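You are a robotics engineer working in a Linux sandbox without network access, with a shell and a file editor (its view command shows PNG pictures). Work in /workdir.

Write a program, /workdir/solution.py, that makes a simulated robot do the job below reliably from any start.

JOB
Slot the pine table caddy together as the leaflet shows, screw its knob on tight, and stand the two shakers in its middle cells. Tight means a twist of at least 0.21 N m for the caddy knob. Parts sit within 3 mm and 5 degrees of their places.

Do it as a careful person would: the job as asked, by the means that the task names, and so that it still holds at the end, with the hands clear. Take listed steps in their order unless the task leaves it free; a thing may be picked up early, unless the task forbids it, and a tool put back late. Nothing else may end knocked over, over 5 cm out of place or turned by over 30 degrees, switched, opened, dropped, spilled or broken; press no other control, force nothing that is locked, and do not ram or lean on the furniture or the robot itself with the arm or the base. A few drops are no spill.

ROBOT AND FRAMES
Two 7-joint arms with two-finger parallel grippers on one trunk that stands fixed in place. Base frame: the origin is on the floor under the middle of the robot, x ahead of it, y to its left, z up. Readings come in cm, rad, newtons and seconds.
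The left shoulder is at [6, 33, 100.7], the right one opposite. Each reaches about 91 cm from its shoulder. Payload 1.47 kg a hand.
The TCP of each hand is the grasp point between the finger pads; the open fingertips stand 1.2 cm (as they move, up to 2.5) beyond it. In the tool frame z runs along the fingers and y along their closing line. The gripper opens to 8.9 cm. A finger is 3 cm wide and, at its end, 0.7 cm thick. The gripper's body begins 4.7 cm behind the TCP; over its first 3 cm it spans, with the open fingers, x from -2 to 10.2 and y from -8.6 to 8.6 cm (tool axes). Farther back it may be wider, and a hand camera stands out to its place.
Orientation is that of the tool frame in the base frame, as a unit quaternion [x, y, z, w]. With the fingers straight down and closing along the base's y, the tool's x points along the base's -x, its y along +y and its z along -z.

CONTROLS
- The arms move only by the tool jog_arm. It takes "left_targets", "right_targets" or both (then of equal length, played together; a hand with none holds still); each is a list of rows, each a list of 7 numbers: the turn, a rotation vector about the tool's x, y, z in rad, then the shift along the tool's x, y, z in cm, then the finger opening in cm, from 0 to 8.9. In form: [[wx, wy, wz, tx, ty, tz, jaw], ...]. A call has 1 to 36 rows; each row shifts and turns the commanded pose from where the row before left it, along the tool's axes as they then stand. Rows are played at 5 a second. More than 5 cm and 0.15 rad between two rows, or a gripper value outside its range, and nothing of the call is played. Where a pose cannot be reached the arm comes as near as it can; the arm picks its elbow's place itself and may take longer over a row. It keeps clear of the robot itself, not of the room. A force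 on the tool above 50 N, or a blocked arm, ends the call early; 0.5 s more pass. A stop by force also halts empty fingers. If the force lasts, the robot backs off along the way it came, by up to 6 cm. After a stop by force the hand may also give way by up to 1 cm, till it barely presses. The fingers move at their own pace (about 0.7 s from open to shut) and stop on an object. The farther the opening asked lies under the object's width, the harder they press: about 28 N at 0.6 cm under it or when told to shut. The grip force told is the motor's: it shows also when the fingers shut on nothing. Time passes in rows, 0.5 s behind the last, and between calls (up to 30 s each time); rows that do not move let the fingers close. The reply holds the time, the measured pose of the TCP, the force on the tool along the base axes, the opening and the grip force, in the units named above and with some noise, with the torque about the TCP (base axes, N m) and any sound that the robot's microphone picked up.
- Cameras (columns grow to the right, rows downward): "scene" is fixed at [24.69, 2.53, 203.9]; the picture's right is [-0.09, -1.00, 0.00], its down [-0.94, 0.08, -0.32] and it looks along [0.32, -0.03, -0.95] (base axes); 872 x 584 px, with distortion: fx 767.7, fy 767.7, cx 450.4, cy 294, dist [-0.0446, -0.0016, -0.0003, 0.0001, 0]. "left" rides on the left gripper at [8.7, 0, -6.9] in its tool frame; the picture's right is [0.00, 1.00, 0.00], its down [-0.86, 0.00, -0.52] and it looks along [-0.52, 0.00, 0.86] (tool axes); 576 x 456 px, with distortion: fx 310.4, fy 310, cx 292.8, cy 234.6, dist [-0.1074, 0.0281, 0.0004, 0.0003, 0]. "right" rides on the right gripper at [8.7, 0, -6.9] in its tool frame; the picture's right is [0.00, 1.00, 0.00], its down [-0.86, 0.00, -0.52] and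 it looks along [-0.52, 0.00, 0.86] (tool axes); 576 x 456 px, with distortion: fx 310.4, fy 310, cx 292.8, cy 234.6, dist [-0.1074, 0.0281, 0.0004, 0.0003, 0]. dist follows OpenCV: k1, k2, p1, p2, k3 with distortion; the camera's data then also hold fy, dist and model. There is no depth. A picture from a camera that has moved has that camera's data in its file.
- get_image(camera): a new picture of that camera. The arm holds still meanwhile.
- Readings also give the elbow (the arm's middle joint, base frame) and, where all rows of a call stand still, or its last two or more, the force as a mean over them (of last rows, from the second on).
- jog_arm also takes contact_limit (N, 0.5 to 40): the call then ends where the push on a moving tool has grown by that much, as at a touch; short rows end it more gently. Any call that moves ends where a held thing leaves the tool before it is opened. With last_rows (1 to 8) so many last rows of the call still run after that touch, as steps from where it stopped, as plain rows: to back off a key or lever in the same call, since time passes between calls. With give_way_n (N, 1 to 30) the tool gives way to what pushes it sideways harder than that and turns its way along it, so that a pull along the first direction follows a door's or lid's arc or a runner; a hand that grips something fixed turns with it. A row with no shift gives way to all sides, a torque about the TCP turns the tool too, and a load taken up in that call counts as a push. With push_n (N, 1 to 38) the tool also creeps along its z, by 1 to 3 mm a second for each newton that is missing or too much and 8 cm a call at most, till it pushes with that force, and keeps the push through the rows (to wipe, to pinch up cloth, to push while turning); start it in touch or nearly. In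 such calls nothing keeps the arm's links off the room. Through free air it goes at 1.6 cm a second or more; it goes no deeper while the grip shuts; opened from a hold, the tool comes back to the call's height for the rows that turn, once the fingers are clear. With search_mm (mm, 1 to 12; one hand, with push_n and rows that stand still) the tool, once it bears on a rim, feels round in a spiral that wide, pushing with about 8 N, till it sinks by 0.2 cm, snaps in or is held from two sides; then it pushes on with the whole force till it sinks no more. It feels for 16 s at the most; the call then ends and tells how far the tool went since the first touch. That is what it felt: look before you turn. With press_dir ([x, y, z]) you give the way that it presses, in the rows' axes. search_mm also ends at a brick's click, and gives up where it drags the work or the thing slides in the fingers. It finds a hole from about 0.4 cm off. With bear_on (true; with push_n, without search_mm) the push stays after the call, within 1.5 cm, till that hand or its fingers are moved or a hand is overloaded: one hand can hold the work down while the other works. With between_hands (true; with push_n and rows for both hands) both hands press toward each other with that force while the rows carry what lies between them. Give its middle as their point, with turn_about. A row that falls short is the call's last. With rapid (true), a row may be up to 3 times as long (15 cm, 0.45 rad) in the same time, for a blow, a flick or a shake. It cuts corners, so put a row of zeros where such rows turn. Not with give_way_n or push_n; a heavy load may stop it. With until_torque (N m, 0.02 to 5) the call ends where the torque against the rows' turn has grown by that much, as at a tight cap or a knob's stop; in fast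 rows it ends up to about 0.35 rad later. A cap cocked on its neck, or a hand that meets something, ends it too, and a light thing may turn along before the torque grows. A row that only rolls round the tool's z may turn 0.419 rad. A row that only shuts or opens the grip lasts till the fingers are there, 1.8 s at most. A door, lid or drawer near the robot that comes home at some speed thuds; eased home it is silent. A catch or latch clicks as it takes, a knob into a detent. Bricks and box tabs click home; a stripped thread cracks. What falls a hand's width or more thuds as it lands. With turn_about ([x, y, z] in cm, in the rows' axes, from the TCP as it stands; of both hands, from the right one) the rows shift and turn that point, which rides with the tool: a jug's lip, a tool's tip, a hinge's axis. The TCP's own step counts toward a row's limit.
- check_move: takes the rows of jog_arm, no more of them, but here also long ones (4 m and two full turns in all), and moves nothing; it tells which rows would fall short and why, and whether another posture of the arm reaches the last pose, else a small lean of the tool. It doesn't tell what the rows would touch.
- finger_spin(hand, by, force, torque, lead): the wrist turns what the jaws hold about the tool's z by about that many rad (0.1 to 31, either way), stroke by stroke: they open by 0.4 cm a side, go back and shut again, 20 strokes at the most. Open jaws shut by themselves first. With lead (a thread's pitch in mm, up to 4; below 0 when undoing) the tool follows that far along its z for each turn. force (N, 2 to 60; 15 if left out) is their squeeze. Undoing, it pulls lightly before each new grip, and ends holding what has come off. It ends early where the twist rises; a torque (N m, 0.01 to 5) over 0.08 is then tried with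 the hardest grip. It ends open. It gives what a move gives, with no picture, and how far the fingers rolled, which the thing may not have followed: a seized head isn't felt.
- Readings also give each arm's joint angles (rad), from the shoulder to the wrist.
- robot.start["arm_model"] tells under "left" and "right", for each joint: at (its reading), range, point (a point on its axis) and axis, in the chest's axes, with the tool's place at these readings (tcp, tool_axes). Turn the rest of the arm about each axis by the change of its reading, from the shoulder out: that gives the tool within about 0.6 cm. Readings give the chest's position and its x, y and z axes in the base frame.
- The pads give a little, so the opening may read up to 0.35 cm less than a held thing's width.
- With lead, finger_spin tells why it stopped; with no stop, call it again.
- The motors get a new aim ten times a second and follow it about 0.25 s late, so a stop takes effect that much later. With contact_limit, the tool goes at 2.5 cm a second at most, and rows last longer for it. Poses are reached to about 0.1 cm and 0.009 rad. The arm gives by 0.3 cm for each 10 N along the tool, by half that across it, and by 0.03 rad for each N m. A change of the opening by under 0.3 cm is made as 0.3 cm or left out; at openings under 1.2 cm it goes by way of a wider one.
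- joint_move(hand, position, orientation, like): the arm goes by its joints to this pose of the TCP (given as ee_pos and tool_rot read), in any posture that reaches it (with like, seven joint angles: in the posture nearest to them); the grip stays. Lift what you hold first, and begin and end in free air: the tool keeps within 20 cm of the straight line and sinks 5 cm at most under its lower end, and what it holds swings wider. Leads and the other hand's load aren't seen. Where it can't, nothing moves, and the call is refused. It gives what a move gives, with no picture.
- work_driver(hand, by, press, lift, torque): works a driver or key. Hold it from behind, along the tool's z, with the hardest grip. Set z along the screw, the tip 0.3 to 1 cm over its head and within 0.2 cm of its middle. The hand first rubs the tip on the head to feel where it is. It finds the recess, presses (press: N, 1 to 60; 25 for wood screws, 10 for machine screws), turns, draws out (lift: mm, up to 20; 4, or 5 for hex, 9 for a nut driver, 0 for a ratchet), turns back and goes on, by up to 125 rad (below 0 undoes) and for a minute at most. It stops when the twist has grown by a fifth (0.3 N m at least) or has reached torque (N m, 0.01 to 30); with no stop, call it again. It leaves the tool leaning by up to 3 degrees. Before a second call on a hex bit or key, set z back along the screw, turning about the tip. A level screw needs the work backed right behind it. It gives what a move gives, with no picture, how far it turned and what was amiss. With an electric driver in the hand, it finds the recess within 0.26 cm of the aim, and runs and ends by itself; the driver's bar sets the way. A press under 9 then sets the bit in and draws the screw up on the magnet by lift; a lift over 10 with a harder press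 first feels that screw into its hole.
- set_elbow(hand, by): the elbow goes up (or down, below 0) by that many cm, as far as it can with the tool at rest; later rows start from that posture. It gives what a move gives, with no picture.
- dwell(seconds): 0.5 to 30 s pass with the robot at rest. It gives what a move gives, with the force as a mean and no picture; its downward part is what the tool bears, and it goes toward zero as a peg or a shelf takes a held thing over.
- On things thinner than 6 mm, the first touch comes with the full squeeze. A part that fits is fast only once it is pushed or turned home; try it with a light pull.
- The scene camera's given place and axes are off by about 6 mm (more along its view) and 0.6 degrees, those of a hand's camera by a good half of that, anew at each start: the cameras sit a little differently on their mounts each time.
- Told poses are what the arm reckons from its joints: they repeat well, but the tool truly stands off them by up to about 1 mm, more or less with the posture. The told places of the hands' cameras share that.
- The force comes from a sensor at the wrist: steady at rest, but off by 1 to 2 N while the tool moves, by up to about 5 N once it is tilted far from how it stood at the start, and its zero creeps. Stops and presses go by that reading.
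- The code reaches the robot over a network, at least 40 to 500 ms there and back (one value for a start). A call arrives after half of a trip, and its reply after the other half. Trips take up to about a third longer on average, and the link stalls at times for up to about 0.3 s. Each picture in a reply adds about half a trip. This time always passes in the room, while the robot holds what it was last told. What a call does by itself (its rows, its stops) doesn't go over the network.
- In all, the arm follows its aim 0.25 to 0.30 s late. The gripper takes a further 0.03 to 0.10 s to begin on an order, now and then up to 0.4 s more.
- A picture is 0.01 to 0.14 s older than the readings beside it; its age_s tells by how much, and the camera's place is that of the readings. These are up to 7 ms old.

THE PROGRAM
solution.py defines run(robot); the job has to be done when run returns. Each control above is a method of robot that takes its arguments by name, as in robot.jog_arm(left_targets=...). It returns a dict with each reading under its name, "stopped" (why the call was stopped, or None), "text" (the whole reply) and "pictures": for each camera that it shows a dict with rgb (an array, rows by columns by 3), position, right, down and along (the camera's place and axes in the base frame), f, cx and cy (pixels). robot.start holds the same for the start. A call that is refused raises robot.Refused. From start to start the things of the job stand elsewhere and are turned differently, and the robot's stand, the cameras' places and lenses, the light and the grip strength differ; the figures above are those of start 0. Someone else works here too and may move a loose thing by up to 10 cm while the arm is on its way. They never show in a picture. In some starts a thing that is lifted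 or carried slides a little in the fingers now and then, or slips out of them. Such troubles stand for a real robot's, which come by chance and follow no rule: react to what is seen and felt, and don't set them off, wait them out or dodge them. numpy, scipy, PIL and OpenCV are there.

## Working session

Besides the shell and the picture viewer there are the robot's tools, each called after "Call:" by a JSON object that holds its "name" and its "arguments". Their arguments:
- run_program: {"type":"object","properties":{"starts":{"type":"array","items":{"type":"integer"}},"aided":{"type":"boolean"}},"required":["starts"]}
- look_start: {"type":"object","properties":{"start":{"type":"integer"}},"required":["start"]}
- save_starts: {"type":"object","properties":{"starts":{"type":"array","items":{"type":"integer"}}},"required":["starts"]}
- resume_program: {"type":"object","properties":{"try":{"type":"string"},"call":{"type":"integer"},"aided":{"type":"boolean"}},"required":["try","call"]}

Start 0 reads:
time: 0.0
left_ee_pos: [44.09, 67.86, 100.53]
left_tool_rot: [-0.001, 1.0, -0.001, -0.001]
left_wrist_force: [0.0, 0.0, 0.0]
left_torque: [0.0, 0.0, 0.0]
left_finger_gap: 8.88
left_gripper_force: 0.1
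left_joint angles: [-0.602, 0.136, -0.148, 1.766, 0.021, 1.243, 2.388]
left_elbow: [13.09, 38.8, 129.0]
right_ee_pos: [35.06, -60.58, 106.48]
right_tool_rot: [0.0, 1.0, 0.0, 0.001]
right_wrist_force: [0.0, 0.0, 0.0]
right_torque: [0.0, 0.0, 0.0]
right_finger_gap: 8.88
right_gripper_force: 0.1
right_joint angles: [-0.702, -0.267, -0.051, 2.037, -0.012, 1.37, 2.393]
right_elbow: [3.79, -31.52, 130.3]
chest position: [-0.02, 0.02, 100.7]
chest axes: [[1.0, 0.0, 0.0], [0.0, 1.0, 0.0], [0.0, 0.0, 1.0]]
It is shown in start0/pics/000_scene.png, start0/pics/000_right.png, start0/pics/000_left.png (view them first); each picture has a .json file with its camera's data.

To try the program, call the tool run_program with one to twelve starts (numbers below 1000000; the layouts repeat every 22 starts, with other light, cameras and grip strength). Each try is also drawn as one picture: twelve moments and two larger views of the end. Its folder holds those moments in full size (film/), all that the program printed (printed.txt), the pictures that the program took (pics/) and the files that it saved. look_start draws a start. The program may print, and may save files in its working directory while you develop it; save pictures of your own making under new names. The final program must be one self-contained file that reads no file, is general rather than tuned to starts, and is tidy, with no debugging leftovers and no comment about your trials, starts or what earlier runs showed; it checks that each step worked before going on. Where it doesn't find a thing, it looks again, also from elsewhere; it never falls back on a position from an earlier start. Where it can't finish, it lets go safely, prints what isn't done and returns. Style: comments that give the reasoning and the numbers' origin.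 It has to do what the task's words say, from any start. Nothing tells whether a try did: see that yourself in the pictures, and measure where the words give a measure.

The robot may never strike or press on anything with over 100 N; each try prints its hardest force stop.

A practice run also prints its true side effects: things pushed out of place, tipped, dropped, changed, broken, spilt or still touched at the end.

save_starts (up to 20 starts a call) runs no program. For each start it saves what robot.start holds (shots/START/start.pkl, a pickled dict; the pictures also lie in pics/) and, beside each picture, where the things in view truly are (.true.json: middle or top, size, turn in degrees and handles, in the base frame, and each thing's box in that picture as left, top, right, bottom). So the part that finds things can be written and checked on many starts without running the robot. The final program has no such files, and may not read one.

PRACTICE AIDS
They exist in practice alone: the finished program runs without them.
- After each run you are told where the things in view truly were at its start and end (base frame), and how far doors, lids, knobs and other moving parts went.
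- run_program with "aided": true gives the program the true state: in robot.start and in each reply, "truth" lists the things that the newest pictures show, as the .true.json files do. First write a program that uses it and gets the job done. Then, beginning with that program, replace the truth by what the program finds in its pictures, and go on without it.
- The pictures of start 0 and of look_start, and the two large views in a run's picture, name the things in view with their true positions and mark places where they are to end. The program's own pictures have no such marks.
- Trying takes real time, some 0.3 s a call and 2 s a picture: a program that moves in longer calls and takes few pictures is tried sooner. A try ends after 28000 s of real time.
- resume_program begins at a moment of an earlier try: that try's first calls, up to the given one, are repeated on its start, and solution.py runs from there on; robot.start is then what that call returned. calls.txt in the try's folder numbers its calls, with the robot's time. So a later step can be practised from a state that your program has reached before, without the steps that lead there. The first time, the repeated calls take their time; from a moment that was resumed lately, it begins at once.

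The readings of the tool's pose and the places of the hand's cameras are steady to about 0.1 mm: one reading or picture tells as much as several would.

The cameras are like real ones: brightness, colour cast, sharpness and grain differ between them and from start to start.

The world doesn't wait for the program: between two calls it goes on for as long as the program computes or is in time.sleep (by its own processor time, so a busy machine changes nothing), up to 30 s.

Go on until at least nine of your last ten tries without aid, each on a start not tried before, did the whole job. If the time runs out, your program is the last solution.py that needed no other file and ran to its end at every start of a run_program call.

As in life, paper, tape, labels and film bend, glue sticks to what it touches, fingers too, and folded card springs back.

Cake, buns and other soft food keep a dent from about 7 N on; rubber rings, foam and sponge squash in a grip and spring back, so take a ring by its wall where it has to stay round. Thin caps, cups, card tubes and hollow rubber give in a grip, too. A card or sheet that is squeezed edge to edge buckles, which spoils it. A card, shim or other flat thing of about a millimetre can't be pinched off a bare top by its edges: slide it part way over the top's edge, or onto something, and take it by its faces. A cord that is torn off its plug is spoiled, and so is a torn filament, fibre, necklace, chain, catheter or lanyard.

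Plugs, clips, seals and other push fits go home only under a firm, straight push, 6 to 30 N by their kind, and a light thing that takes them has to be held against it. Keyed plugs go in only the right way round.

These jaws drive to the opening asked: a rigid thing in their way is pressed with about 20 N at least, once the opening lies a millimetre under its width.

```bash
cd /workdir; ls -laR . | head -50; cat start0/pics/*.json; nproc; free -g; python3 -c "import cv2, scipy, numpy; print(cv2.__version__, scipy.__version__, numpy.__version__)"
```

```text
.:
total 16
drwxr-xr-x  4 agent agent 4096 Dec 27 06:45 .
drwxr-xr-x 22 root  root  4096 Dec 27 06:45 ..
drwxr-xr-x  2 agent agent 4096 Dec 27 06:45 pics
drwxr-xr-x  3 agent agent 4096 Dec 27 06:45 start0

./pics:
total 8
drwxr-xr-x 2 agent agent 4096 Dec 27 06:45 .
drwxr-xr-x 4 agent agent 4096 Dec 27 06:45 ..

./start0:
total 12
drwxr-xr-x 3 agent agent 4096 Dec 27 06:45 .
drwxr-xr-x 4 agent agent 4096 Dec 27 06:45 ..
drwxr-xr-x 2 agent agent 4096 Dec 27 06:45 pics

./start0/pics:
total 1452
drwxr-xr-x 2 agent agent   4096 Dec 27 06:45 .
drwxr-xr-x 3 agent agent   4096 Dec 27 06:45 ..
-rw-r--r-- 1 agent agent    271 Jan  1  1970 000_left.json
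-rw-r--r-- 1 agent agent 350675 Jan  1  1970 000_left.png
-rw-r--r-- 1 agent agent    273 Jan  1  1970 000_right.json
-rw-r--r-- 1 agent agent 361266 Jan  1  1970 000_right.png
-rw-r--r-- 1 agent agent    275 Jan  1  1970 000_scene.json
-rw-r--r-- 1 agent agent 745986 Jan  1  1970 000_scene.png
{"position": [35.39, 67.8, 107.55], "right": [-0.0022, 1.0, -0.0025], "down": [0.8576, 0.0032, 0.5143], "along": [0.5143, -0.001, -0.8576], "f": 310.4, "cx": 292.8, "cy": 234.6, "fy": 310.0, "dist": [-0.1074, 0.0281, 0.0004, 0.0003, 0], "model": "radial", "age_s": 0.083}{"position": [26.39, -60.57, 113.44], "right": [-0.0012, 1.0, -0.0014], "down": [0.8555, 0.0017, 0.5177], "along": [0.5177, -0.0006, -0.8555], "f": 310.4, "cx": 292.8, "cy": 234.6, "fy": 310.0, "dist": [-0.1074, 0.0281, 0.0004, 0.0003, 0], "model": "radial", "age_s": 0.08}{"position": [24.69, 2.53, 203.9], "right": [-0.0872, -0.9962, 0.0], "down": [-0.9432, 0.0826, -0.3217], "along": [0.3205, -0.0281, -0.9468], "f": 767.7, "cx": 450.4, "cy": 294.0, "fy": 767.7, "dist": [-0.0446, -0.0016, -0.0003, 0.0001, 0], "model": "radial", "age_s": 0.091}2
               total        used        free      shared  buff/cache   available
Mem:               3           0           3           0           0           3
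Swap:              0           0           0
4.12.0 1.16.1 2.3.5
```

View /workdir/start0/pics/000_scene.png

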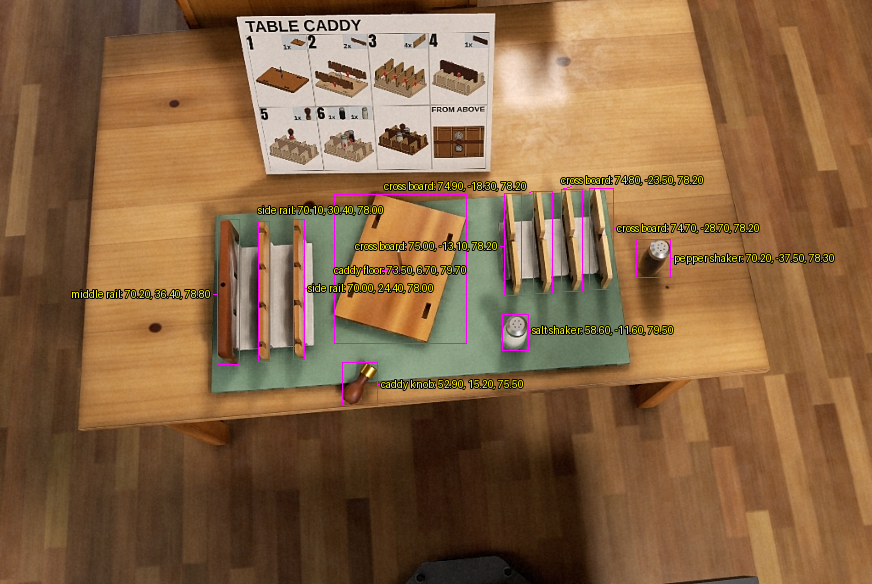

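View /workdir/start0/pics/000_right.png

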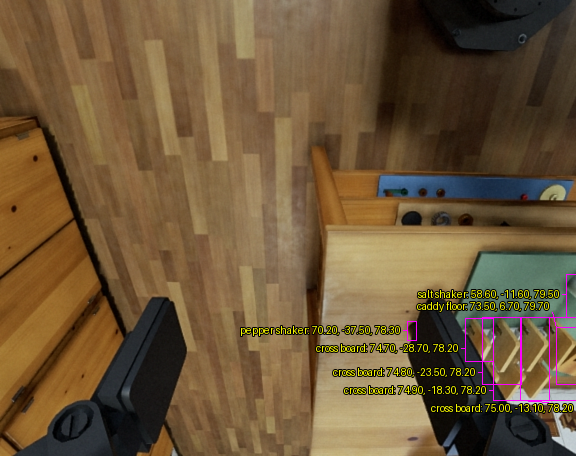

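View /workdir/start0/pics/000_left.png

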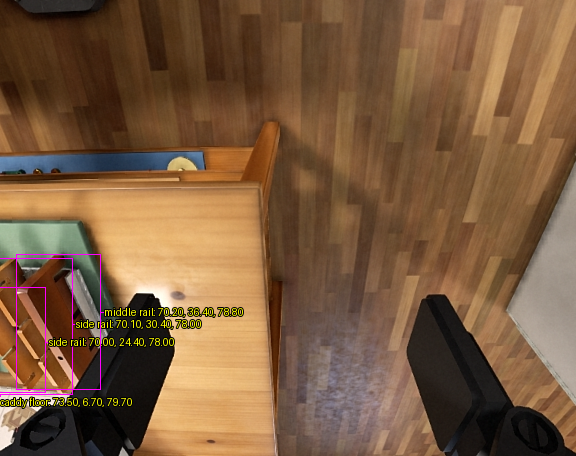

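Call:
{"name": "save_starts", "arguments": {"starts": [0,1,2,3,4,5,6,7,8,9,10,11,12,13,14,15,16,17,18,19]}}

```text
shots/0: start.pkl, pics/000_scene.true.json, pics/000_right.true.json, pics/000_left.true.json
shots/1: start.pkl, pics/000_scene.true.json, pics/000_right.true.json, pics/000_left.true.json
shots/2: start.pkl, pics/000_scene.true.json, pics/000_right.true.json, pics/000_left.true.json
shots/3: start.pkl, pics/000_scene.true.json, pics/000_right.true.json, pics/000_left.true.json
shots/4: start.pkl, pics/000_scene.true.json, pics/000_right.true.json, pics/000_left.true.json
shots/5: start.pkl, pics/000_scene.true.json, pics/000_right.true.json, pics/000_left.true.json
shots/6: start.pkl, pics/000_scene.true.json, pics/000_right.true.json, pics/000_left.true.json
shots/7: start.pkl, pics/000_scene.true.json, pics/000_right.true.json, pics/000_left.true.json
shots/8: start.pkl, pics/000_scene.true.json, pics/000_right.true.json, pics/000_left.true.json
shots/9: start.pkl, pics/000_scene.true.json, pics/000_right.true.json, pics/000_left.true.json
shots/10: start.pkl, pics/000_scene.true.json, pics/000_right.true.json, pics/000_left.true.json
shots/11: start.pkl, pics/000_scene.true.json, pics/000_right.true.json, pics/000_left.true.json
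shots/12: start.pkl, pics/000_scene.true.json, pics/000_right.true.json, pics/000_left.true.json
shots/13: start.pkl, pics/000_scene.true.json, pics/000_right.true.json, pics/000_left.true.json
shots/14: start.pkl, pics/000_scene.true.json, pics/000_right.true.json, pics/000_left.true.json
shots/15: start.pkl, pics/000_scene.true.json, pics/000_right.true.json, pics/000_left.true.json
shots/16: start.pkl, pics/000_scene.true.json, pics/000_right.true.json, pics/000_left.true.json
shots/17: start.pkl, pics/000_scene.true.json, pics/000_right.true.json, pics/000_left.true.json
shots/18: start.pkl, pics/000_scene.true.json, pics/000_right.true.json, pics/000_left.true.json
shots/19: start.pkl, pics/000_scene.true.json, pics/000_right.true.json, pics/000_left.true.json
```

```bash
cd /workdir; python3 -c "
from PIL import Image
im=Image.open('start0/pics/000_scene.png').crop((230,5,500,180)); im=im.resize((im.width*5,im.height*5),Image.LANCZOS); im.save('/tmp/leaf.png')"
```

```text
(no output)
```

View /tmp/leaf.png

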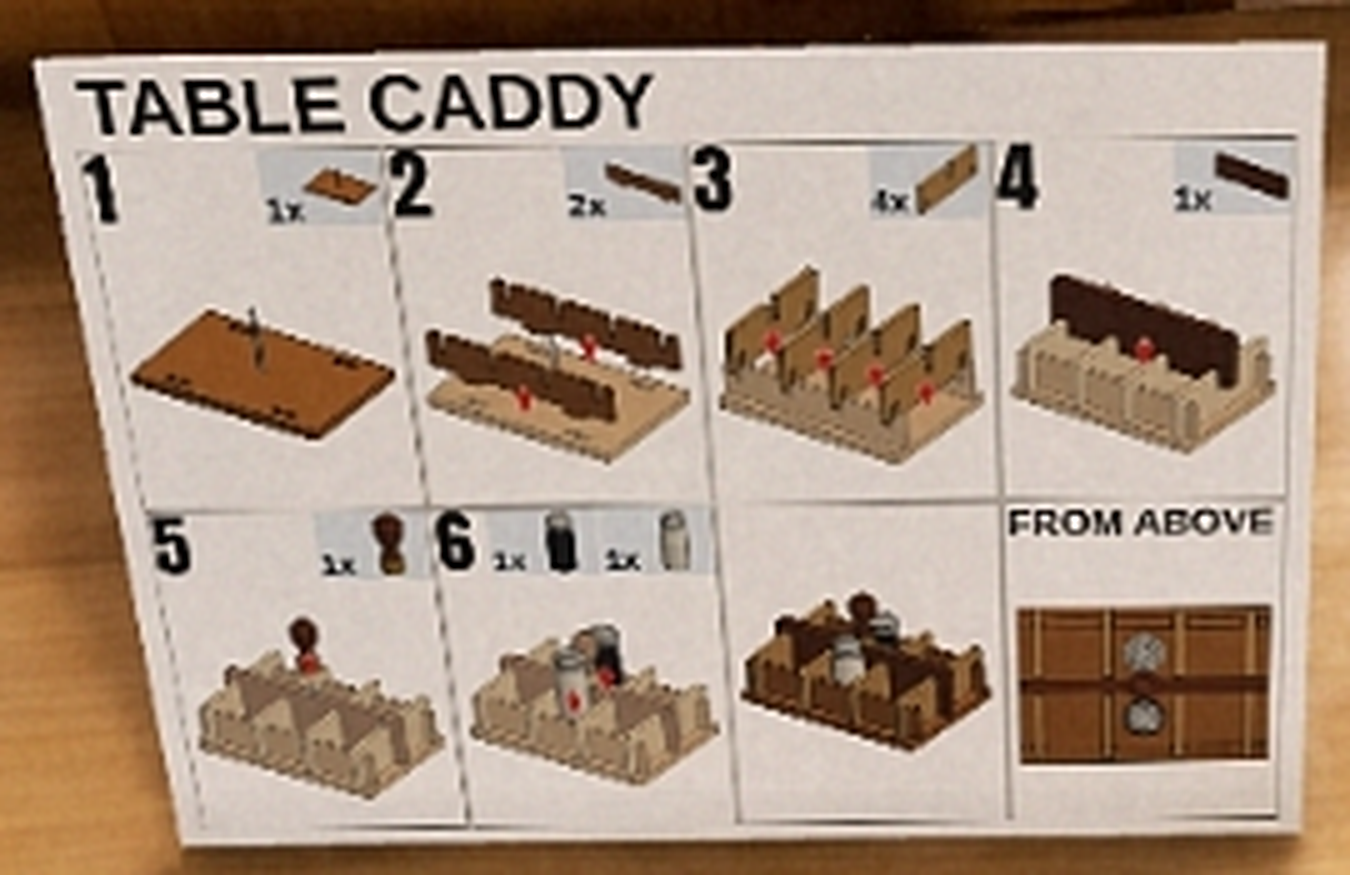

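```bash
cd /workdir; ls shots/0 shots/0/pics; cat shots/0/pics/000_scene.true.json; python3 -c "
import pickle
d=pickle.load(open('shots/0/start.pkl','rb'))
for k,v in d.items():
    if k=='pictures':
        for c,p in v.items(): print(c,{a:(b if a!='rgb' else b.shape) for a,b in p.items()})
    else: print(k,':',v)
"
```

```text
shots/0:
pics
start.pkl

shots/0/pics:
000_left.json
000_left.png
000_left.true.json
000_right.json
000_right.png
000_right.true.json
000_scene.json
000_scene.png
000_scene.true.json
{"time_s": 0.0, "things": [{"name": "caddy floor", "centre": [73.5, 6.7, 79.7], "size": [24.0, 17.0, 10.1], "yaw": -21.0, "tilt": 0, "foot_top_z": [74.7, 84.8], "box": [334, 194, 466, 343]}, {"name": "side rail", "centre": [70.1, 30.4, 78.0], "size": [24.0, 0.8, 5.6], "yaw": -1.0, "tilt": 0, "foot_top_z": [75.2, 80.8], "box": [258, 221, 269, 361]}, {"name": "side rail", "centre": [70.0, 24.4, 78.0], "size": [24.0, 0.8, 5.6], "yaw": -1.0, "tilt": 0, "foot_top_z": [75.2, 80.8], "box": [293, 219, 304, 359]}, {"name": "cross board", "centre": [75.0, -13.1, 78.2], "size": [17.0, 0.8, 6.0], "yaw": -1.0, "tilt": 0, "foot_top_z": [75.2, 81.2], "box": [504, 193, 521, 295]}, {"name": "cross board", "centre": [74.9, -18.3, 78.2], "size": [17.0, 0.8, 6.0], "yaw": -1.0, "tilt": 0, "foot_top_z": [75.2, 81.2], "box": [533, 191, 552, 293]}, {"name": "cross board", "centre": [74.8, -23.5, 78.2], "size": [17.0, 0.8, 6.0], "yaw": -1.0, "tilt": 0, "foot_top_z": [75.2, 81.2], "box": [561, 189, 582, 291]}, {"name": "cross board", "centre": [74.7, -28.7, 78.2], "size": [17.0, 0.8, 6.0], "yaw": -1.0, "tilt": 0, "foot_top_z": [75.2, 81.2], "box": [589, 188, 613, 289]}, {"name": "middle rail", "centre": [70.2, 36.4, 78.8], "size": [24.0, 1.4, 7.2], "yaw": -1.0, "tilt": 0, "foot_top_z": [75.2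, 82.4], "box": [217, 219, 239, 364]}, {"name": "salt shaker", "centre": [58.6, -11.6, 79.5], "size": [4.0, 4.0, 9.6], "yaw": 143.0, "tilt": 0, "foot_top_z": [74.7, 84.3], "box": [502, 314, 528, 350]}, {"name": "pepper shaker", "centre": [70.2, -37.5, 78.3], "size": [4.0, 4.0, 9.6], "yaw": 163.0, "tilt": 0, "foot_top_z": [73.5, 83.1], "box": [636, 239, 670, 277]}, {"name": "caddy knob", "centre": [52.9, 15.2, 75.5], "size": [3.1, 3.1, 7.2], "yaw": 176.0, "tilt": 101, "foot_top_z": [73.1, 78.0], "box": [342, 362, 377, 405]}]}stopped : None
text : time: 0.0
left_ee_pos: [44.09, 67.86, 100.53]
left_tool_rot: [-0.001, 1.0, -0.001, -0.001]
left_wrist_force: [0.0, 0.0, 0.0]
left_torque: [0.0, 0.0, 0.0]
left_finger_gap: 8.88
left_gripper_force: 0.1
left_joint angles: [-0.602, 0.136, -0.148, 1.766, 0.021, 1.243, 2.388]
left_elbow: [13.09, 38.8, 129.0]
right_ee_pos: [35.06, -60.58, 106.48]
right_tool_rot: [0.0, 1.0, 0.0, 0.001]
right_wrist_force: [0.0, 0.0, 0.0]
right_torque: [0.0, 0.0, 0.0]
right_finger_gap: 8.88
right_gripper_force: 0.1
right_joint angles: [-0.702, -0.267, -0.051, 2.037, -0.012, 1.37, 2.393]
right_elbow: [3.79, -31.52, 130.3]
chest position: [-0.02, 0.02, 100.7]
chest axes: [[1.0, 0.0, 0.0], [0.0, 1.0, 0.0], [0.0, 0.0, 1.0]]
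time : 0.0
left_ee_pos : [44.09, 67.86, 100.53]
left_tool_rot : [-0.001, 1.0, -0.001, -0.001]
left_wrist_force : [0.0, 0.0, 0.0]
left_torque : [0.0, 0.0, 0.0]
left_finger_gap : 8.88
left_gripper_force : 0.1
left_joint angles : [-0.602, 0.136, -0.148, 1.766, 0.021, 1.243, 2.388]
left_elbow : [13.09, 38.8, 129.0]
right_ee_pos : [35.06, -60.58, 106.48]
right_tool_rot : [0.0, 1.0, 0.0, 0.001]
right_wrist_force : [0.0, 0.0, 0.0]
right_torque : [0.0, 0.0, 0.0]
right_finger_gap : 8.88
right_gripper_force : 0.1
right_joint angles : [-0.702, -0.267, -0.051, 2.037, -0.012, 1.37, 2.393]
right_elbow : [3.79, -31.52, 130.3]
chest position : [-0.02, 0.02, 100.7]
chest axes : [[1.0, 0.0, 0.0], [0.0, 1.0, 0.0], [0.0, 0.0, 1.0]]
scene {'position': array([ 24.69,   2.53, 203.9 ]), 'right': array([-0.0872, -0.9962,  0.    ]), 'down': array([-0.9432,  0.0826, -0.3217]), 'along': array([ 0.3205, -0.0281, -0.9468]), 'f': 767.7, 'cx': 450.4, 'cy': 294.0, 'fy': 767.7, 'dist': array([-0.0446, -0.0016, -0.0003,  0.0001,  0.    ]), 'model': 'radial', 'age_s': 0.091, 'rgb': (584, 872, 3)}
right {'position': array([ 26.39, -60.57, 113.44]), 'right': array([-0.0012,  1.    , -0.0014]), 'down': array([0.8555, 0.0017, 0.5177]), 'along': array([ 5.177e-01, -6.000e-04, -8.555e-01]), 'f': 310.4, 'cx': 292.8, 'cy': 234.6, 'fy': 310.0, 'dist': array([-0.1074,  0.0281,  0.0004,  0.0003,  0.    ]), 'model': 'radial', 'age_s': 0.08, 'rgb': (456, 576, 3)}
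left {'position': array([ 35.39,  67.8 , 107.55]), 'right': array([-0.0022,  1.    , -0.0025]), 'down': array([0.8576, 0.0032, 0.5143]), 'along': array([ 0.5143, -0.001 , -0.8576]), 'f': 310.4, 'cx': 292.8, 'cy': 234.6, 'fy': 310.0, 'dist': array([-0.1074,  0.0281,  0.0004,  0.0003,  0.    ]), 'model': 'radial', 'age_s': 0.083, 'rgb': (456, 576, 3)}
arm_model : {'left': {'at': [-0.60266, 0.13701, -0.148, 1.7661, 0.02077, 1.24215, 2.38726], 'range': [[-3.05433, 3.05433], [-2.02458, 2.05949], [-3.05433, 3.05433], [-0.05236, 3.15905], [-3.05433, 3.05433], [-1.65806, 3.10669], [-3.05433, 3.05433]], 'point': [[6.0, 33.0, 0.0], [6.0, 33.0, 0.0], [9.3, 35.27, 29.03], [13.09, 38.82, 28.32], [38.6, 62.66, 24.52], [38.6, 62.66, 24.52], [44.11, 67.86, 14.81]], 'axis': [[0.0, 0.0, -1.0], [-0.5668, 0.8238, 0.0], [-0.1125, -0.0774, -0.9906], [-0.681, 0.732, 0.0201], [-0.688, -0.649, 0.3247], [-0.6861, 0.7275, 0.0005], [0.0019, 0.001, 1.0]], 'slides': [False, False, False, False, False, False, False], 'tcp': [44.08, 67.85, -0.17], 'tool_axes': [[-1.0, -0.0018, 0.0019], [-0.0018, 1.0, -0.001], [-0.0019, -0.001, -1.0]]}, 'right': {'at': [-0.70145, -0.26738, -0.05061, 2.03697, -0.01222, 1.37043, 2.3932], 'range': [[-3.05433, 3.05433], [-2.02458, 2.05949], [-3.05433, 3.05433], [-0.05236, 3.15905], [-3.05433, 3.05433], [-1.65806, 3.10669], [-3.05433, 3.05433]], 'point': [[6.0, -33.0, 0.0], [6.0, -33.0, 0.0], [0.09, -28.0, 28.26], [3.78, -31.47, 29.64], [29.45, -55.42, 30.46], [29.45, -55.42, 30.46], [35.04, -60.58, 20.77]], 'axis': [[0.0, 0.0, 1.0], [0.6453, 0.7639, 0.0], [-0.2018, 0.1705, 0.9645], [0.6818, 0.7314, 0.0134], [0.7188, -0.6665, -0.1979], [0.6801, 0.7331, 0.0014], [0.0017, 0.0002, -1.0]], 'slides': [False, False, False, False, False, False, False], 'tcp': [35.06, -60.58, 5.79],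 'tool_axes': [[-1.0, -0.0005, -0.0017], [-0.0005, 1.0, 0.0002], [0.0017, 0.0002, -1.0]]}}
```

Call:
{"name": "save_starts", "arguments": {"starts": [20,21,22,23,24,25,26,27,28,29,30,31,32,33,34,35,36,37,38,39]}}

```text
shots/20: start.pkl, pics/000_scene.true.json, pics/000_right.true.json, pics/000_left.true.json
shots/21: start.pkl, pics/000_scene.true.json, pics/000_right.true.json, pics/000_left.true.json
shots/22: start.pkl, pics/000_scene.true.json, pics/000_right.true.json, pics/000_left.true.json
shots/23: start.pkl, pics/000_scene.true.json, pics/000_right.true.json, pics/000_left.true.json
shots/24: start.pkl, pics/000_scene.true.json, pics/000_right.true.json, pics/000_left.true.json
shots/25: start.pkl, pics/000_scene.true.json, pics/000_right.true.json, pics/000_left.true.json
shots/26: start.pkl, pics/000_scene.true.json, pics/000_right.true.json, pics/000_left.true.json
shots/27: start.pkl, pics/000_scene.true.json, pics/000_right.true.json, pics/000_left.true.json
shots/28: start.pkl, pics/000_scene.true.json, pics/000_right.true.json, pics/000_left.true.json
shots/29: start.pkl, pics/000_scene.true.json, pics/000_right.true.json, pics/000_left.true.json
shots/30: start.pkl, pics/000_scene.true.json, pics/000_right.true.json, pics/000_left.true.json
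shots/31: start.pkl, pics/000_scene.true.json, pics/000_right.true.json, pics/000_left.true.json
shots/32: start.pkl, pics/000_scene.true.json, pics/000_right.true.json, pics/000_left.true.json
shots/33: start.pkl, pics/000_scene.true.json, pics/000_right.true.json, pics/000_left.true.json
shots/34: start.pkl, pics/000_scene.true.json, pics/000_right.true.json, pics/000_left.true.json
shots/35: start.pkl, pics/000_scene.true.json, pics/000_right.true.json, pics/000_left.true.json
shots/36: start.pkl, pics/000_scene.true.json, pics/000_right.true.json, pics/000_left.true.json
shots/37: start.pkl, pics/000_scene.true.json, pics/000_right.true.json, pics/000_left.true.json
shots/38: start.pkl, pics/000_scene.true.json, pics/000_right.true.json, pics/000_left.true.json
shots/39: start.pkl, pics/000_scene.true.json, pics/000_right.true.json, pics/000_left.true.json
```

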